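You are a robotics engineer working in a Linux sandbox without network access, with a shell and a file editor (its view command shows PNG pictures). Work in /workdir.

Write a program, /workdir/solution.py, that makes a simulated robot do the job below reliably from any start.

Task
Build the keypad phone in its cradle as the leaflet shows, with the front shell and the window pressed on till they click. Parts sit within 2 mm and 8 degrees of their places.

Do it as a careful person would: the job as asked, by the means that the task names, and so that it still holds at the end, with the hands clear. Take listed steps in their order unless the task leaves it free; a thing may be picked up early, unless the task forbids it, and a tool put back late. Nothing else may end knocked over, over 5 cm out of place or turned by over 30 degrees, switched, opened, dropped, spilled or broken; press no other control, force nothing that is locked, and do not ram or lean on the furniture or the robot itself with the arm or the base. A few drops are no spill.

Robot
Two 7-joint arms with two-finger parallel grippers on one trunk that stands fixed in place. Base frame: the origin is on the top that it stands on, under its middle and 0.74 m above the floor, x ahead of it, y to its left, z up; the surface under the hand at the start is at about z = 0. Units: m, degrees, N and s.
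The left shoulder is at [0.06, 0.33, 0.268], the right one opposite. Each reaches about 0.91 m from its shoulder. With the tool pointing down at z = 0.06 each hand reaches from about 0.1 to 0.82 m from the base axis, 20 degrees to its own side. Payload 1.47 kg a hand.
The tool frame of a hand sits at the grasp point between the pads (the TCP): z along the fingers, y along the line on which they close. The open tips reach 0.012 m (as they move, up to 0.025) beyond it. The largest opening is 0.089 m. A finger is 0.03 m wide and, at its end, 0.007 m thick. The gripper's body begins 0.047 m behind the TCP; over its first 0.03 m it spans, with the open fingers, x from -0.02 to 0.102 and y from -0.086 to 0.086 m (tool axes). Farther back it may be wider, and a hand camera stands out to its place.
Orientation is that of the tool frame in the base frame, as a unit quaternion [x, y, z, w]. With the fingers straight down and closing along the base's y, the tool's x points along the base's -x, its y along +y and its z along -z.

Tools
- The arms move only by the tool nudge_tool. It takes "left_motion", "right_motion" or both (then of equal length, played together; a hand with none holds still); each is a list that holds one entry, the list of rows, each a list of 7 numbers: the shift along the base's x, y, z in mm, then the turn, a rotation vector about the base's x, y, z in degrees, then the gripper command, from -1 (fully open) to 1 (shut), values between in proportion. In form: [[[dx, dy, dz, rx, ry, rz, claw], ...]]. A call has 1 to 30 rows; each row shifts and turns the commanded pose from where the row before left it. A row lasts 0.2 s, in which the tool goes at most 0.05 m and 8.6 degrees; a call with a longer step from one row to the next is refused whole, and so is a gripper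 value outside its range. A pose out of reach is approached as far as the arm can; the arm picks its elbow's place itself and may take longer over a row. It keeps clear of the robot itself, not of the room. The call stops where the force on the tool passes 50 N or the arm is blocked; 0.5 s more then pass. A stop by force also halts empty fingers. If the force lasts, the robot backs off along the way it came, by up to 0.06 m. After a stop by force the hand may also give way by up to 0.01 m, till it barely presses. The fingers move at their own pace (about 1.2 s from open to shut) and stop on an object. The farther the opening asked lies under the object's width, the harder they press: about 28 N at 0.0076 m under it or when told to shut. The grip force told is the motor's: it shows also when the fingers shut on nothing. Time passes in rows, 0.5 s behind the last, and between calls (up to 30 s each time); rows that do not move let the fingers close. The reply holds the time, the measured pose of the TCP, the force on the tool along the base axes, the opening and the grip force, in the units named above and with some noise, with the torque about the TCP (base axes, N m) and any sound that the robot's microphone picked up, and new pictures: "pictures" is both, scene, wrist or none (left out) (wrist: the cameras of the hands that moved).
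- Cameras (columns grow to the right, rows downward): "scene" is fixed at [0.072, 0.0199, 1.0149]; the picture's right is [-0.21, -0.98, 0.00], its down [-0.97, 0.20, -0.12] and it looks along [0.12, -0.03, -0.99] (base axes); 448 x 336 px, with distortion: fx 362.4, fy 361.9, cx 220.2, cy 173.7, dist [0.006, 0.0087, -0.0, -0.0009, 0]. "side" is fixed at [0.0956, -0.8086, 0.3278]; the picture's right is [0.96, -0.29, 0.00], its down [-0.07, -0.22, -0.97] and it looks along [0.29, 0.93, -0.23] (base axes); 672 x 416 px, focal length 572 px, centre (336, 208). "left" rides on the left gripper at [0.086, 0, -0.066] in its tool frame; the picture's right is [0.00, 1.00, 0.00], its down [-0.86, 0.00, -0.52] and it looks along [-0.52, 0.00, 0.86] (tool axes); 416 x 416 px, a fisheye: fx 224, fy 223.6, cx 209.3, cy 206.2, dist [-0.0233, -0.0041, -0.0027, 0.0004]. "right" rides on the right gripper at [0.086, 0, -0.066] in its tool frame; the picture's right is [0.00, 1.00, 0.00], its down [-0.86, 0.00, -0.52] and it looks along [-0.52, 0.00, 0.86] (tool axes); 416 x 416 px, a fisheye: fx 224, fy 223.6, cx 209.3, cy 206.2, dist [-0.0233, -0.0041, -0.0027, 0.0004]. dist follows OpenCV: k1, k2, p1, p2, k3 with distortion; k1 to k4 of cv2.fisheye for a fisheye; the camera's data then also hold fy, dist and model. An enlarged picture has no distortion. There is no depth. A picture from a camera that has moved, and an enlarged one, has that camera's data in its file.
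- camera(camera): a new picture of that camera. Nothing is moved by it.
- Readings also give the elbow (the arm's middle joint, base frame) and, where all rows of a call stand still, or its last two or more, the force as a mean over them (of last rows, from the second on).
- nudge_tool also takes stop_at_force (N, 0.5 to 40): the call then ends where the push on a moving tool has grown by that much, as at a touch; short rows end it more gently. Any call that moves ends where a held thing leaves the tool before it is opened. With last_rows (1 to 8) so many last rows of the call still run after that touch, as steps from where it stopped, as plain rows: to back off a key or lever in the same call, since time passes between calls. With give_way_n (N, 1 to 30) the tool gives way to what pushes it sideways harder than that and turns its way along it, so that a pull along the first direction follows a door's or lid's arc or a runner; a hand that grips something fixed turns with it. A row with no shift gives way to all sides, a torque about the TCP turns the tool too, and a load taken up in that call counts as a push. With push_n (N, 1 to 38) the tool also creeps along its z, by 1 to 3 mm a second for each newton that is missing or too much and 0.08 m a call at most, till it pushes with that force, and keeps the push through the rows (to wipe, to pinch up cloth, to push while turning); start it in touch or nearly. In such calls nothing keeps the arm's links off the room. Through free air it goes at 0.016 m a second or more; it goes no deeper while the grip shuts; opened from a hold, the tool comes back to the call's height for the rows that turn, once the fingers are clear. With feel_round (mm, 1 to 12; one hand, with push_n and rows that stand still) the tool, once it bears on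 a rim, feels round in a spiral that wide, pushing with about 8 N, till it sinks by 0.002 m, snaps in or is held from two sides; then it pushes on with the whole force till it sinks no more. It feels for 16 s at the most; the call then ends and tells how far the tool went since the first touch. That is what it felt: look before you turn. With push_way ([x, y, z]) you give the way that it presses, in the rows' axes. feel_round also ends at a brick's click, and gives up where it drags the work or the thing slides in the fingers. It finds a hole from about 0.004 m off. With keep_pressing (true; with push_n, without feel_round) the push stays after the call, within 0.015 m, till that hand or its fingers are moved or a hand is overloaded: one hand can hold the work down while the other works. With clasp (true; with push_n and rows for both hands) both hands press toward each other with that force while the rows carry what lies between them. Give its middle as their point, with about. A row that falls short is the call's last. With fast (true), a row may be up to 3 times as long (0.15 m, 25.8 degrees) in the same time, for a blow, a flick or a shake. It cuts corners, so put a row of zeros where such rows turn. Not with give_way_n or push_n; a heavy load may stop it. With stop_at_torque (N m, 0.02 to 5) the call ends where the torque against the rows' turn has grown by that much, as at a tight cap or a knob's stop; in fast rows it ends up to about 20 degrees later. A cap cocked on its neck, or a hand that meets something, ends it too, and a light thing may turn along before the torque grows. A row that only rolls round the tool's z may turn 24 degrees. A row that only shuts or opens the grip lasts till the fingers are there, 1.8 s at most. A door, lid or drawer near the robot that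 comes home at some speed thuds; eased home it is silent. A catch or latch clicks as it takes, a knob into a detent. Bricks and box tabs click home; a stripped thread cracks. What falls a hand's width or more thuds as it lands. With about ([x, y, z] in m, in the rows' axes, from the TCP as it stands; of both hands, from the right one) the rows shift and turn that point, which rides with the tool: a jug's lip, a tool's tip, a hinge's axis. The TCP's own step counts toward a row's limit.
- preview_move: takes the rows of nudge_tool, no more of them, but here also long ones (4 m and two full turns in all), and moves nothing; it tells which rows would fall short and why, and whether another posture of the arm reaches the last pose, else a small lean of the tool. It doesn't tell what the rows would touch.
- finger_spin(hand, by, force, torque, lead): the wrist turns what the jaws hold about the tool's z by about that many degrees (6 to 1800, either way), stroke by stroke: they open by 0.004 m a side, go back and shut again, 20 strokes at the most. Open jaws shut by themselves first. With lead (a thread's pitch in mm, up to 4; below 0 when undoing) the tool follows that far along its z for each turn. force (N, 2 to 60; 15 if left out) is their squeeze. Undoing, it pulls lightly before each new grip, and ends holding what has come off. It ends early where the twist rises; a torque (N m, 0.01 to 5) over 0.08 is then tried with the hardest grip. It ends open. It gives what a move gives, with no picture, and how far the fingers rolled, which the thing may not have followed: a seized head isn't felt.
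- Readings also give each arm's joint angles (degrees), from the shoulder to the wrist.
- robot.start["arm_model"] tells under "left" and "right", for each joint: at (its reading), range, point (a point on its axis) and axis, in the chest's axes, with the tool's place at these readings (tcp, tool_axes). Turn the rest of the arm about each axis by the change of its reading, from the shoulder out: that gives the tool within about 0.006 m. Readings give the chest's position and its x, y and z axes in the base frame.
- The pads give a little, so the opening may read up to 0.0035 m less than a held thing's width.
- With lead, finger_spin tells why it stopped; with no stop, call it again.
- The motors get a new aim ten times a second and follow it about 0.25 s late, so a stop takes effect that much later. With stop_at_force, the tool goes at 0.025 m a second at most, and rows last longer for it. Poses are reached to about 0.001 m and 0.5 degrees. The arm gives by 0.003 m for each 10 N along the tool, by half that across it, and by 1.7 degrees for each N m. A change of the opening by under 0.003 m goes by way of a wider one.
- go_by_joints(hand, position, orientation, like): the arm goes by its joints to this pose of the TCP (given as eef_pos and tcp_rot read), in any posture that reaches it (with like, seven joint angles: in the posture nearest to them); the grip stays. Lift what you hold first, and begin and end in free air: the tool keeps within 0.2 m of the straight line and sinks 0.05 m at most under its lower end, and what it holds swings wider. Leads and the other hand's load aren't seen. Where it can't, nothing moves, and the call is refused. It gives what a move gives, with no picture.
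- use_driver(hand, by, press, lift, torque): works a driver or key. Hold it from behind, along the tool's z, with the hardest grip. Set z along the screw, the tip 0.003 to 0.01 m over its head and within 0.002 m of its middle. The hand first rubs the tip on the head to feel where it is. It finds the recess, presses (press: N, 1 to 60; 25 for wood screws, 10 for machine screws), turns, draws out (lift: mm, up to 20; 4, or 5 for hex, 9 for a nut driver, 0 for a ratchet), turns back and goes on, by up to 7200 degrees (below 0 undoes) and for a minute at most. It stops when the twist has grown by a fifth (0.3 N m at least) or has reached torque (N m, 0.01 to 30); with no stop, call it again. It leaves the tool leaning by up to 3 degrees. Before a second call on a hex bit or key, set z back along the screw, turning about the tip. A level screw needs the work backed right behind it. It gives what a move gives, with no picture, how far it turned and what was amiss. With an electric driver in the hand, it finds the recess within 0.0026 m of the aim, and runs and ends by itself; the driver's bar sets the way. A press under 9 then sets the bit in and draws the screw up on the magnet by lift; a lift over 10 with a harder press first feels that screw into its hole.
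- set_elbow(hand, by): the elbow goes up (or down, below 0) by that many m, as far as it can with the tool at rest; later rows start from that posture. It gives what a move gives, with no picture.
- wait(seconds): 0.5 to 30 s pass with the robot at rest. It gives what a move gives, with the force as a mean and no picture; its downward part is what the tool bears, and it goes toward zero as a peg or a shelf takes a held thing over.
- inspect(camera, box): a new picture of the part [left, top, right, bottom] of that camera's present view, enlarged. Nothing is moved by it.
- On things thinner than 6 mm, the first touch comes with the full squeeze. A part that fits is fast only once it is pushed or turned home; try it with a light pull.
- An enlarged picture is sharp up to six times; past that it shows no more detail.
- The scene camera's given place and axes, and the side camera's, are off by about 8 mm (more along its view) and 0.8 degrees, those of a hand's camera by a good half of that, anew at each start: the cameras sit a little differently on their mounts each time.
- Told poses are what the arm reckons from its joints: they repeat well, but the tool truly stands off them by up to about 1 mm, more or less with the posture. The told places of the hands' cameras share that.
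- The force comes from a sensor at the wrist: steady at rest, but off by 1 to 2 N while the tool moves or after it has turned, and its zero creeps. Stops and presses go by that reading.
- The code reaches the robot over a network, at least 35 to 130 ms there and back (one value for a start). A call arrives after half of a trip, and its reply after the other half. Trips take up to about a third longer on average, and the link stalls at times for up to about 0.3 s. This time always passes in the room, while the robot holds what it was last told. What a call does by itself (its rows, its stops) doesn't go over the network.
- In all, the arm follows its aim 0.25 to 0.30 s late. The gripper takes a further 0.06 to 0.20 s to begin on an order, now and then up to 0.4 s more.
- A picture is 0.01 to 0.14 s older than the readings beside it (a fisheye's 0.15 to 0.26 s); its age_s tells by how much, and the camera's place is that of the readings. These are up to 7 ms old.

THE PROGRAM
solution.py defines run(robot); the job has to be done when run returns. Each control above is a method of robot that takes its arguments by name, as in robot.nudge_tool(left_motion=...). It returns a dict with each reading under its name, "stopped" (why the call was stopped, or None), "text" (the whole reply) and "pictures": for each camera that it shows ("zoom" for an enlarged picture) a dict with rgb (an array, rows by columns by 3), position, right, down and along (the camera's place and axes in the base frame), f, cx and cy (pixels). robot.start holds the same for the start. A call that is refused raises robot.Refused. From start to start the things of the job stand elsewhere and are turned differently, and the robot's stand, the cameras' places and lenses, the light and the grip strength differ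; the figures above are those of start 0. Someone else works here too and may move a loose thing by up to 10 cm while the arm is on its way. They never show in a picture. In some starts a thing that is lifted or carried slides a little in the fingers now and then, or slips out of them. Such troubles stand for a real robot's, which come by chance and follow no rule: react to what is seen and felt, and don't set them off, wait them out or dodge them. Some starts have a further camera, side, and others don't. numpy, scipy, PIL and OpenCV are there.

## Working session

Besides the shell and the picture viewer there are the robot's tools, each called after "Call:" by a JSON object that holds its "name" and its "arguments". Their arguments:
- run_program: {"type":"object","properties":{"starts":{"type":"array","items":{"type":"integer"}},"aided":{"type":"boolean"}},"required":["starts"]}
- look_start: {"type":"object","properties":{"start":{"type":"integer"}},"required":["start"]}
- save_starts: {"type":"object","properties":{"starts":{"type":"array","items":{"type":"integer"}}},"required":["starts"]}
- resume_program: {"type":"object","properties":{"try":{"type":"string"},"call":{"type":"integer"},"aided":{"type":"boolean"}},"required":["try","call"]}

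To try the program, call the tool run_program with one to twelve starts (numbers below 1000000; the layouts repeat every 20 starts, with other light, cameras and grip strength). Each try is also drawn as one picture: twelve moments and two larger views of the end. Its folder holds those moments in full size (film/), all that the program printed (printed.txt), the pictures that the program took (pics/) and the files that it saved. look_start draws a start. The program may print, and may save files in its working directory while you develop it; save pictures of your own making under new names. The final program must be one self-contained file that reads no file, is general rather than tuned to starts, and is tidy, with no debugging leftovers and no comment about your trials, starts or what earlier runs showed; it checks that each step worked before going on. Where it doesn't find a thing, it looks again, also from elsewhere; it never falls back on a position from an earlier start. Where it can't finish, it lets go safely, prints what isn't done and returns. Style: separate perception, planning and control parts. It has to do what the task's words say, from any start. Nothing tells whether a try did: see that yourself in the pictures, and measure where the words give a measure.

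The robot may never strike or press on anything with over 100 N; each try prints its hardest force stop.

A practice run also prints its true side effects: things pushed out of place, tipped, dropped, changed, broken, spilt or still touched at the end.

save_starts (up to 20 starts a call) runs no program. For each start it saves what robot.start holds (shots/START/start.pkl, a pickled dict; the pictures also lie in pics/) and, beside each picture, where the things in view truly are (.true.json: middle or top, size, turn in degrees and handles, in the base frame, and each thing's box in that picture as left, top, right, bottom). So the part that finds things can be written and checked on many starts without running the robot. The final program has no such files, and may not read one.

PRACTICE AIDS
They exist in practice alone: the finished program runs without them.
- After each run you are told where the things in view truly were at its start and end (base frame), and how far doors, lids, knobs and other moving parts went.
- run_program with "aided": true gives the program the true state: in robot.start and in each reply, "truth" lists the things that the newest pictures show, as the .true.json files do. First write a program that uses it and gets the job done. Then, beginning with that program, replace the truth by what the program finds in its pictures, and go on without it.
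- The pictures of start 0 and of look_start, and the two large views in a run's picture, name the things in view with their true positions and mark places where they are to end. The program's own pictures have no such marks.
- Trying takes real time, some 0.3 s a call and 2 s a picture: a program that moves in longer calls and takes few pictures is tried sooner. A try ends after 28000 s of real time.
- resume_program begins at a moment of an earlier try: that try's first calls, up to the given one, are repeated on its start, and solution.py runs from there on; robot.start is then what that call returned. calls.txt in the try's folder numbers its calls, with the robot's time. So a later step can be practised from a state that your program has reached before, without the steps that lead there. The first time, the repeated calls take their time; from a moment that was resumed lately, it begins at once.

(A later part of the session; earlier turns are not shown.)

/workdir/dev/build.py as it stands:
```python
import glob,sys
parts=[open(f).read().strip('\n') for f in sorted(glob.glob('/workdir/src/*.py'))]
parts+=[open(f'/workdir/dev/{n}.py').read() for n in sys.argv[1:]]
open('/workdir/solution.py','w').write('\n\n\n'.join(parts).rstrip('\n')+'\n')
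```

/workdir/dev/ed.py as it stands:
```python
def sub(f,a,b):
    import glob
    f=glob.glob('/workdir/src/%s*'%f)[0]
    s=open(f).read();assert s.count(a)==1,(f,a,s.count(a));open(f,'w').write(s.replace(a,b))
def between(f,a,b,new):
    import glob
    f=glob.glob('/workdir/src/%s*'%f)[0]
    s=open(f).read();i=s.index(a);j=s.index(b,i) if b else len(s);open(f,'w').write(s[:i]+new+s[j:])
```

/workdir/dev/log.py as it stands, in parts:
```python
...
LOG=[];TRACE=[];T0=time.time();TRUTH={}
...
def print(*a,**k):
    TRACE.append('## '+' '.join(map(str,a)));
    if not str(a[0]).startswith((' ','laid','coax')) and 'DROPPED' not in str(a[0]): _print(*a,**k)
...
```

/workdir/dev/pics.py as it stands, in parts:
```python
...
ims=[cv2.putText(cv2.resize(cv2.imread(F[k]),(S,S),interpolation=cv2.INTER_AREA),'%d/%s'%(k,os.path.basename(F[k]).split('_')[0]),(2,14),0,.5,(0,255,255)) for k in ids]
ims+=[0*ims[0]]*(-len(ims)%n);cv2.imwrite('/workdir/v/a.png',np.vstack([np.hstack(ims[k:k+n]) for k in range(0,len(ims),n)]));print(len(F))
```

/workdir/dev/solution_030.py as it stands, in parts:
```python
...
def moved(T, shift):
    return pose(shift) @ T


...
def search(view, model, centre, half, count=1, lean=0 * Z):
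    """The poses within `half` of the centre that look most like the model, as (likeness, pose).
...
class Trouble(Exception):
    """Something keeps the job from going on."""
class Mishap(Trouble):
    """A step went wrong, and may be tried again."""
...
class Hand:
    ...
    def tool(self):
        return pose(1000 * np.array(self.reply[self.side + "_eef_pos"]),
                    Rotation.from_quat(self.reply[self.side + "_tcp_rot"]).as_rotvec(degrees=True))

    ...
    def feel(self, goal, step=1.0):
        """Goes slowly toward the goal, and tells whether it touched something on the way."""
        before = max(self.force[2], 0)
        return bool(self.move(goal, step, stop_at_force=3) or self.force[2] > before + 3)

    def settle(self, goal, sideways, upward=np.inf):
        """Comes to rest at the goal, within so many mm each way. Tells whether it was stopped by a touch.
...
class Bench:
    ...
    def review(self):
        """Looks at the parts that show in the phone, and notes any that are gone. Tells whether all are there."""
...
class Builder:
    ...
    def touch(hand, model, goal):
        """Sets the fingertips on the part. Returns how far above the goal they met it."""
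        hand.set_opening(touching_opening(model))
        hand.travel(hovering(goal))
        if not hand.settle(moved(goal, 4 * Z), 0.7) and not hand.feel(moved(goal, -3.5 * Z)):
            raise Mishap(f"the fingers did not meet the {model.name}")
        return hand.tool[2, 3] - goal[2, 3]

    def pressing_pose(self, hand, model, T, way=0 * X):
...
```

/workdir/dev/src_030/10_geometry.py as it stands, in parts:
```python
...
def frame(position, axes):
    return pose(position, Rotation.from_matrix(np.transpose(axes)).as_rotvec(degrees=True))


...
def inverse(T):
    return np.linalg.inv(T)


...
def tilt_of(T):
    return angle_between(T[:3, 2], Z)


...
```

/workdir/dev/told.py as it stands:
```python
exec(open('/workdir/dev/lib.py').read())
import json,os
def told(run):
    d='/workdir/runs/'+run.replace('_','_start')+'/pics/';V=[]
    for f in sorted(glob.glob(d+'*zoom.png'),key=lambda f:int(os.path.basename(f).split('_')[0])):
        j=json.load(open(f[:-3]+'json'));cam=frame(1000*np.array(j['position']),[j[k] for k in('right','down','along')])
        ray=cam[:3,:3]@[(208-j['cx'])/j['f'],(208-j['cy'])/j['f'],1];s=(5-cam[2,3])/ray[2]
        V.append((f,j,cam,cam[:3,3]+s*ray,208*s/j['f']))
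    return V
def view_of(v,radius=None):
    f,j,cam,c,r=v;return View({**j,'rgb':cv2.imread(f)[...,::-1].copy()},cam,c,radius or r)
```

```bash
cd /workdir && cat > dev/t10.py <<'E'
exec(open('/workdir/dev/told.py').read())
V=told(sys.argv[1]);a,b=map(int,sys.argv[2:4])
mount=frame(np.array([86,0,-66.]),[[0,1,0],[-0.857,0,-0.515],[-0.515,0,0.857]])
for k,v in enumerate(V):
    n=int(os.path.basename(v[0]).split('_')[0])
    if a<=n<=b:
        T=v[2]@inverse(mount);print(k,n,T[:3,3].round(1),'tilt %.0f'%(180-tilt_of(T)),v[3][:2].round(),round(v[4]))
E
python3 dev/t10.py 030_130 0 80 | tr '\n' ';'; echo; python3 dev/t10.py 030_130 440 700
```

```text
0 9 [289.4 -44.1 340.8] tilt 0 [287.  85.] 268;1 12 [289.6  21.  191.1] tilt 0 [288.  34.] 90;2 17 [489.1  18.3 430.3] tilt 0 [486. 153.] 362;3 23 [379.2  18.1  68.6] tilt 0 [273.  18.] 83;4 26 [288.7  17.9  68.6] tilt 0 [278.  18.] 68;5 30 [288.9  27.7  68.6] tilt 0 [289.   6.] 68;6 34 [288.9  18.   69.2] tilt 0 [299.  19.] 69;7 37 [199.3  18.3  68.7] tilt 0 [306.  19.] 83;8 41 [288.7   8.8  69. ] tilt 0 [288.  30.] 68;9 54 [379.   18.5  69.8] tilt 0 [272.  18.] 83;10 57 [288.4  18.4  70. ] tilt 0 [279.  18.] 68;11 61 [289.2   8.8  70. ] tilt 0 [289.  30.] 68;12 65 [289.   18.4  70. ] tilt 0 [299.  19.] 68;13 68 [199.   19.   70.4] tilt 0 [306.  20.] 83;14 72 [288.8  28.   69.9] tilt 0 [289.   7.] 68;
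104 444 [396.   98.3 119.5] tilt 0 [370. 220.] 89
105 447 [380.2 212.3 119.7] tilt 0 [370. 219.] 70
106 451 [ 299.5 -137.1   82.3] tilt 0 [275. -22.] 28
107 454 [ 314.2 -137.3   82.3] tilt 0 [290. -22.] 27
108 457 [ 307.3 -117.1   82. ] tilt 0 [281.  -1.] 37
109 460 [306.8 -44.   82.1] tilt 0 [281.  72.] 35
110 463 [307.6 -78.2  90.5] tilt 0 [281.  41.] 62
111 473 [396.2  97.8 119.5] tilt 0 [369. 219.] 90
112 476 [377.9 209.6 119.8] tilt 0 [368. 216.] 70
113 480 [ 299.4 -137.4   82.3] tilt 0 [274. -23.] 28
114 483 [ 314.8 -136.9   82.3] tilt 0 [289. -22.] 27
115 486 [ 307.7 -117.5   81.9] tilt 0 [281.  -1.] 37
116 489 [306.9 -43.6  82.1] tilt 0 [281.  72.] 35
117 492 [307.  -77.7  91. ] tilt 0 [280.  42.] 63
118 502 [395.1  97.4 119.5] tilt 0 [368. 219.] 90
119 505 [380.  210.7 119.9] tilt 0 [369. 218.] 70
120 509 [ 300.3 -137.5   82.4] tilt 0 [274. -22.] 28
121 512 [ 314.7 -137.3   82.3] tilt 0 [289. -22.] 27
122 515 [ 307.5 -117.6   82. ] tilt 0 [281.  -1.] 37
123 518 [306.8 -43.6  82.4] tilt 0 [281.  72.] 35
124 521 [307.6 -78.   90.7] tilt 0 [280.  42.] 62
125 531 [394.9  97.6 119.7] tilt 0 [368. 219.] 90
126 534 [378.7 208.9 119.8] tilt 0 [369. 216.] 69
127 538 [ 299.9 -137.3   82. ] tilt 0 [274. -23.] 28
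128 541 [ 315.  -137.1   82. ] tilt 0 [289. -22.] 27
129 544 [ 307.3 -117.1   81.8] tilt 0 [281.  -1.] 37
130 547 [307.1 -43.7  82.1] tilt 0 [281.  72.] 35
131 550 [307.4 -78.4  90.8] tilt 0 [281.  41.] 62
132 560 [394.8  96.8 119.6] tilt 0 [367. 219.] 90
133 563 [378.2 210.6 119.1] tilt 0 [368. 217.] 70
134 566 [ 299.9 -137.4   82.4] tilt 0 [274. -22.] 28
135 570 [ 314.4 -137.4   82.3] tilt 0 [289. -22.] 27
136 573 [ 307.  -117.7   81.8] tilt 0 [281.  -2.] 37
137 576 [307.7 -44.4  82.7] tilt 0 [281.  72.] 35
138 579 [307.3 -77.6  90.5] tilt 0 [280.  42.] 62
139 589 [393.4  97.4 120. ] tilt 0 [367. 219.] 90
140 592 [378.5 211.4 119.7] tilt 0 [368. 218.] 70
141 595 [ 300.  -137.4   82.6] tilt 0 [274. -23.] 28
142 598 [ 314.7 -137.3   82.4] tilt 0 [289. -23.] 27
143 602 [ 307.4 -117.2   82.1] tilt 0 [281.  -1.] 37
144 605 [307.7 -43.6  81.9] tilt 0 [281.  72.] 34
145 608 [307.1 -78.2  90.3] tilt 0 [280.  41.] 62
146 618 [393.7  97.7 119.6] tilt 0 [366. 220.] 90
147 621 [376.2 210.5 119.6] tilt 0 [365. 218.] 70
148 624 [ 300.  -136.6   82.4] tilt 0 [274. -23.] 28
149 627 [ 314.7 -136.7   82. ] tilt 0 [289. -22.] 27
150 630 [ 307.2 -117.    81.6] tilt 0 [281.  -1.] 37
151 634 [307.7 -44.3  82.6] tilt 0 [281.  72.] 35
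152 637 [307.2 -77.7  90.6] tilt 0 [280.  42.] 63
153 648 [393.   97.5 119.1] tilt 0 [366. 219.] 89
154 651 [377.2 211.3 119.8] tilt 0 [367. 217.] 69
155 654 [ 299.7 -136.7   82.5] tilt 0 [275. -22.] 28
156 657 [ 314.8 -137.    82.5] tilt 0 [290. -23.] 27
157 660 [ 307.4 -117.1   82.1] tilt 0 [282.  -2.] 36
158 663 [308.1 -44.5  82.1] tilt 0 [282.  72.] 35
159 666 [307.  -77.7  90.5] tilt 0 [281.  42.] 62
160 677 [393.   96.9 119.6] tilt 0 [365. 219.] 90
161 680 [376.5 210.9 119.6] tilt 0 [367. 217.] 69
162 683 [ 300.6 -137.1   82.2] tilt 0 [274. -22.] 28
163 686 [ 315.1 -136.8   82.2] tilt 0 [289. -23.] 27
164 689 [ 307.6 -116.9   82.3] tilt 0 [282.  -1.] 36
165 692 [308.1 -44.5  82.2] tilt 0 [282.  72.] 35
166 695 [307.5 -78.2  90.5] tilt 0 [280.  42.] 62
```

```bash
cd /workdir && grep -h "stopped" runs/02[5-9]*/trace.txt | grep -v "changed by as much\|left the tool\|left t" | cut -c1-220 | head; grep -B12 -A3 "passed\|50 N" runs/029_start102/trace.txt | cut -c1-200 | head -40; grep -h -B2 "calibrated" runs/02[89]*/trace.txt | grep feel | awk '{print $NF}' | tr -d ']' | sort -n | tr '\n' ' '
```

```text
957 r go_by [0 0 0]  pos [ 563.1 -359.4  238.4] F [2.2, -2.5, -0.9] open 60.4/60.0 g0 stopped (right hand): the force on the tool passed its limit at 50 N (the r 
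##    ! the right arm was stopped (right hand): the force 
958 r go_by [0 0 0]  pos [ 582.  -363.6  219. ] F [0.1, -2.6, 0.5] open 60.4/60.0 g0 stopped (right hand): the force on the tool passed its limit at 50 N (the r 
##    ! the right arm was stopped (right hand): the force 
959 r go_by [0 0 0]  pos [ 589.2 -370.7  218.1] F [0.4, -2.7, 1.3] open 62.0/60.0 g1 stopped (right hand): the force on the tool passed its limit at 68 N (the r 
##    ! the right arm was stopped (right hand): the force 
1102 l nudge [-0.9 -2.1  0. ] {'push_n': 4} pos [294.   97.1  54. ] F [-0.1, 0.3, 1.1] open 16.3/17.0 g0 stopped in row 4 (left hand): the force on the tool passed its limit at 50  
## Trying again: the display does not sit in its seat.
1084 l nudge [0. 0. 0.]  pos [293.5  96.9  62.7] F [0.0, -0.1, -0.1] open 63.7/63.5 g0  
1086 l go_by [0 0 0]  pos [292.8 -18.5  93.2] F [0.0, -0.2, 0.1] open 63.7/63.5 g0  
1088 l nudge [0. 0. 0.]  pos [293.  -18.1  93.2] F [0.0, -0.4, 0.2] open 60.5/60.0 g0  
1090 l go_by [0 0 0]  pos [292.8  97.8  93.2] F [0.1, -0.5, 0.0] open 60.5/60.0 g0  
##    v171 measured display left 0.92  [293.6  96.8  24. ] y-89.9 t6.9 TRUE 293,98,25 y-90 t7
## coax display [-0.1 -0.3 -2.6  6.9  0.1  0.1]
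1096 l nudge [0. 0. 0.]  pos [293.1  98.   92.3] F [-0.1, -0.4, 0.1] open 16.3/17.0 g0  
1097 l go_by [0 0 0]  pos [293.6  97.3  70.7] F [0.2, -0.4, 0.0] open 16.3/17.0 g0  
1099 l nudge [  0.   0. -12.] {'stop_at_force': 3} pos [293.6  97.3  58.4] F [0.1, -0.1, 0.0] open 16.3/17.0 g0  
1101 l nudge [ 0.   0.  -7.5] {'stop_at_force': 3} pos [294.2  96.7  53.9] F [-0.1, 0.4, 1.3] open 16.3/17.0 g0 stopped in row 8 (left hand): the force on the tool changed by as much as w 
##    touch -0.8
1102 l nudge [-0.9 -2.1  0. ] {'push_n': 4} pos [294.   97.1  54. ] F [-0.1, 0.3, 1.1] open 16.3/17.0 g0 stopped in row 4 (left hand): the force on the tool passed its limit at 50  
1103 l nudge [0. 0. 9.]  pos [294.1  96.9  62.6] F [-0.2, 0.2, -0.4] open 16.3/17.0 g0  
1105 l nudge [0. 0. 0.]  pos [294.5  97.   62.5] F [-0.1, 0.0, -0.2] open 60.2/60.0 g0  
##    v172 confirm 0.44 [-0.1  0.3 -1.4]
     3.7 3.8 4.1 4.1 4.1 4.2 4.2 4.2 4.2 4.2 4.3 4.3 4.3 4.3 4.3 4.3 4.3 4.4 4.4 4.4 4.4 4.4 4.4 4.4 4.4 4.5 4.5 4.5 4.5 4.5 4.5 4.5 4.6 4.6 4.6 4.6 4.6 4.7 4.8 4.8 4.9 
```

View /workdir/runs/030_start125/film.png

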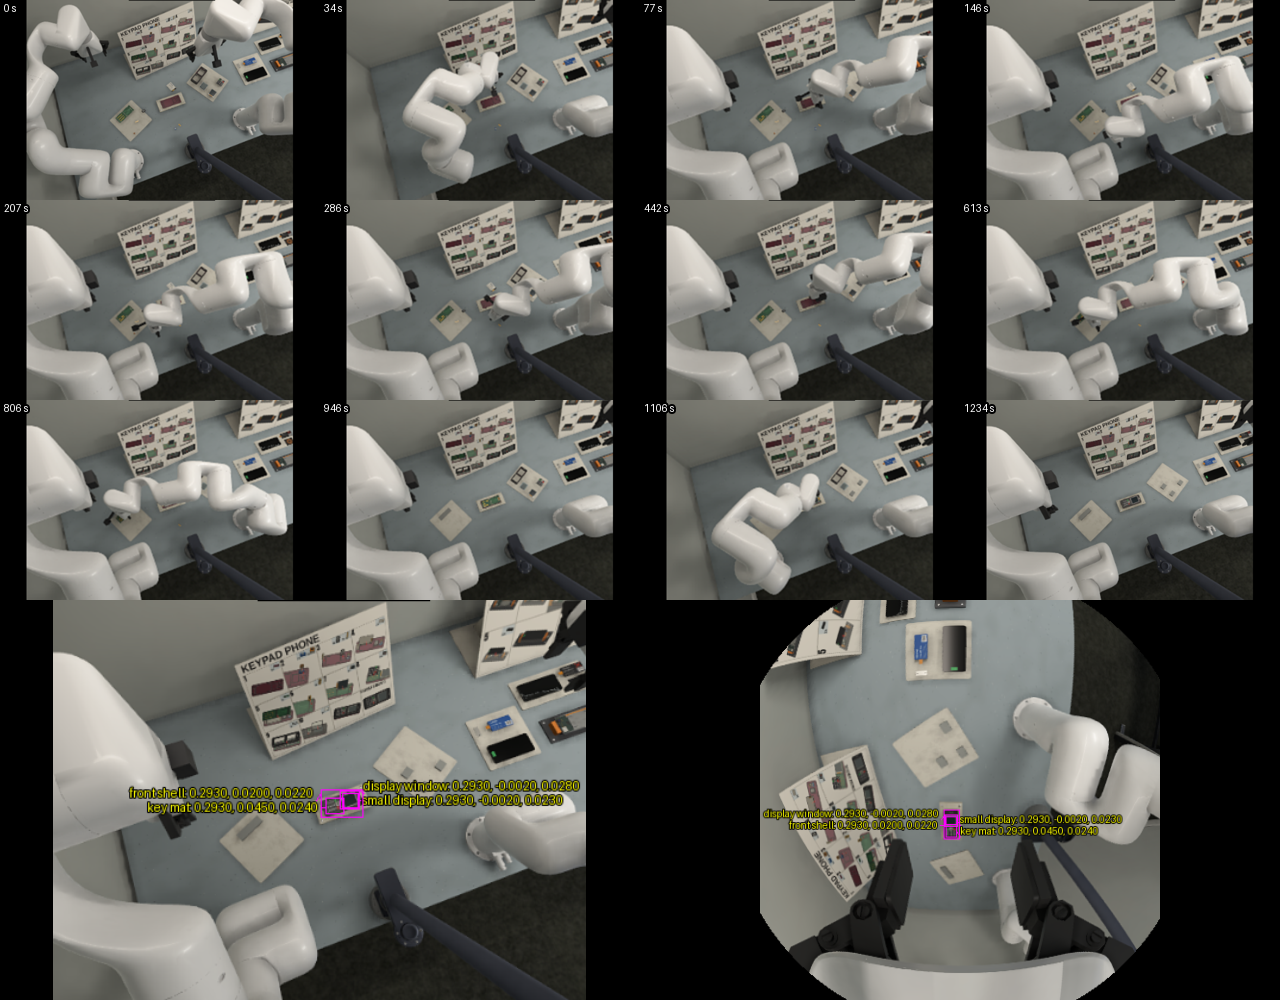

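```bash
cd /workdir; grep -h -B1 "slipped out of the" runs/02[5-9]*/trace.txt | grep -v "^--\|^##" | awk '{print $3}' | sort | uniq -c
```

```text
     25 go_by
      3 nudge
```

```bash
cd /workdir
cat > /tmp/e.py <<'E'
exec(open('/workdir/dev/ed.py').read())
sub('80','''        if not hand.settle(moved(goal, 4 * Z), 0.7) and not hand.feel(moved(goal, -3.5 * Z)):
            raise Mishap(f"the fingers did not meet the {model.name}")
        return hand.tool[2, 3] - goal[2, 3]
''','''        has_met = hand.settle(moved(goal, 4 * Z), 0.7) or hand.feel(moved(goal, -6.5 * Z))
        height = hand.tool[2, 3] - goal[2, 3]
        if not has_met or height < -4:
            raise Mishap(f"the fingers did not meet the {model.name}")
        return height
''')
E
python3 /tmp/e.py; cat >> dev/log.py <<'E'
_ia=is_absent
def is_absent(v,m,T):
    r=_ia(v,m,T);print('   v%d review'%(len(LOG)-1),m.name[:5],'%.2f %.2f'%(search(v,m,T[:3,3],2.5)[0][0],LAST[0]),'ABSENT' if r else '');return r
E
python3 dev/build.py log && python3 -B -c "import solution"
```

```text
(no output)
```

```bash
cd /workdir && cat > dev/rev.py <<'E'
# montage of the last review pictures before the main board and the front shell
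exec(open('/workdir/dev/told.py').read())
rows=[]
for run in sys.argv[1:]:
    V=told(run);num=[int(os.path.basename(v[0]).split('_')[0]) for v in V]
    end=V[-1][3][:2]
    def ok(k,radii): return k+len(radii)<=len(V) and all(np.linalg.norm(V[k+i][3][:2]-end)<105 and a<V[k+i][4]<b for i,(a,b) in enumerate(radii)) and num[k+len(radii)-1]-num[k]<=4.3*(len(radii)-1)
    a=[k for k in range(len(V)) if ok(k,[(20,33),(20,33),(28,44),(28,44),(45,75)])]
    b=[k for k in range(len(V)) if a and k>a[-1] and ok(k,[(20,36),(42,75),(42,75)])]
    print(run,a,b)
    ks=[*range(a[-1],a[-1]+5),*range(b[-1],b[-1]+3)] if a and b else [0]*8
    row=np.hstack([cv2.resize(cv2.imread(V[k][0]),(150,150),interpolation=cv2.INTER_AREA) for k in ks+[len(V)-1]])
    rows.append(cv2.putText(row,run[4:],(2,14),0,.5,(0,255,255)))
cv2.imwrite('/workdir/v/a.png',np.vstack(rows))
E
python3 dev/rev.py 030_122 030_123 030_125 030_127 030_130 030_133
```

```text
030_122 [101] [138]
030_123 [92] [129]
030_125 [133] [179]
030_127 [109] [150]
030_130 [99, 106, 113, 120, 127, 134, 141, 148, 155, 162, 169, 176, 183, 190, 197, 204] [254]
030_133 [93] [130]
```

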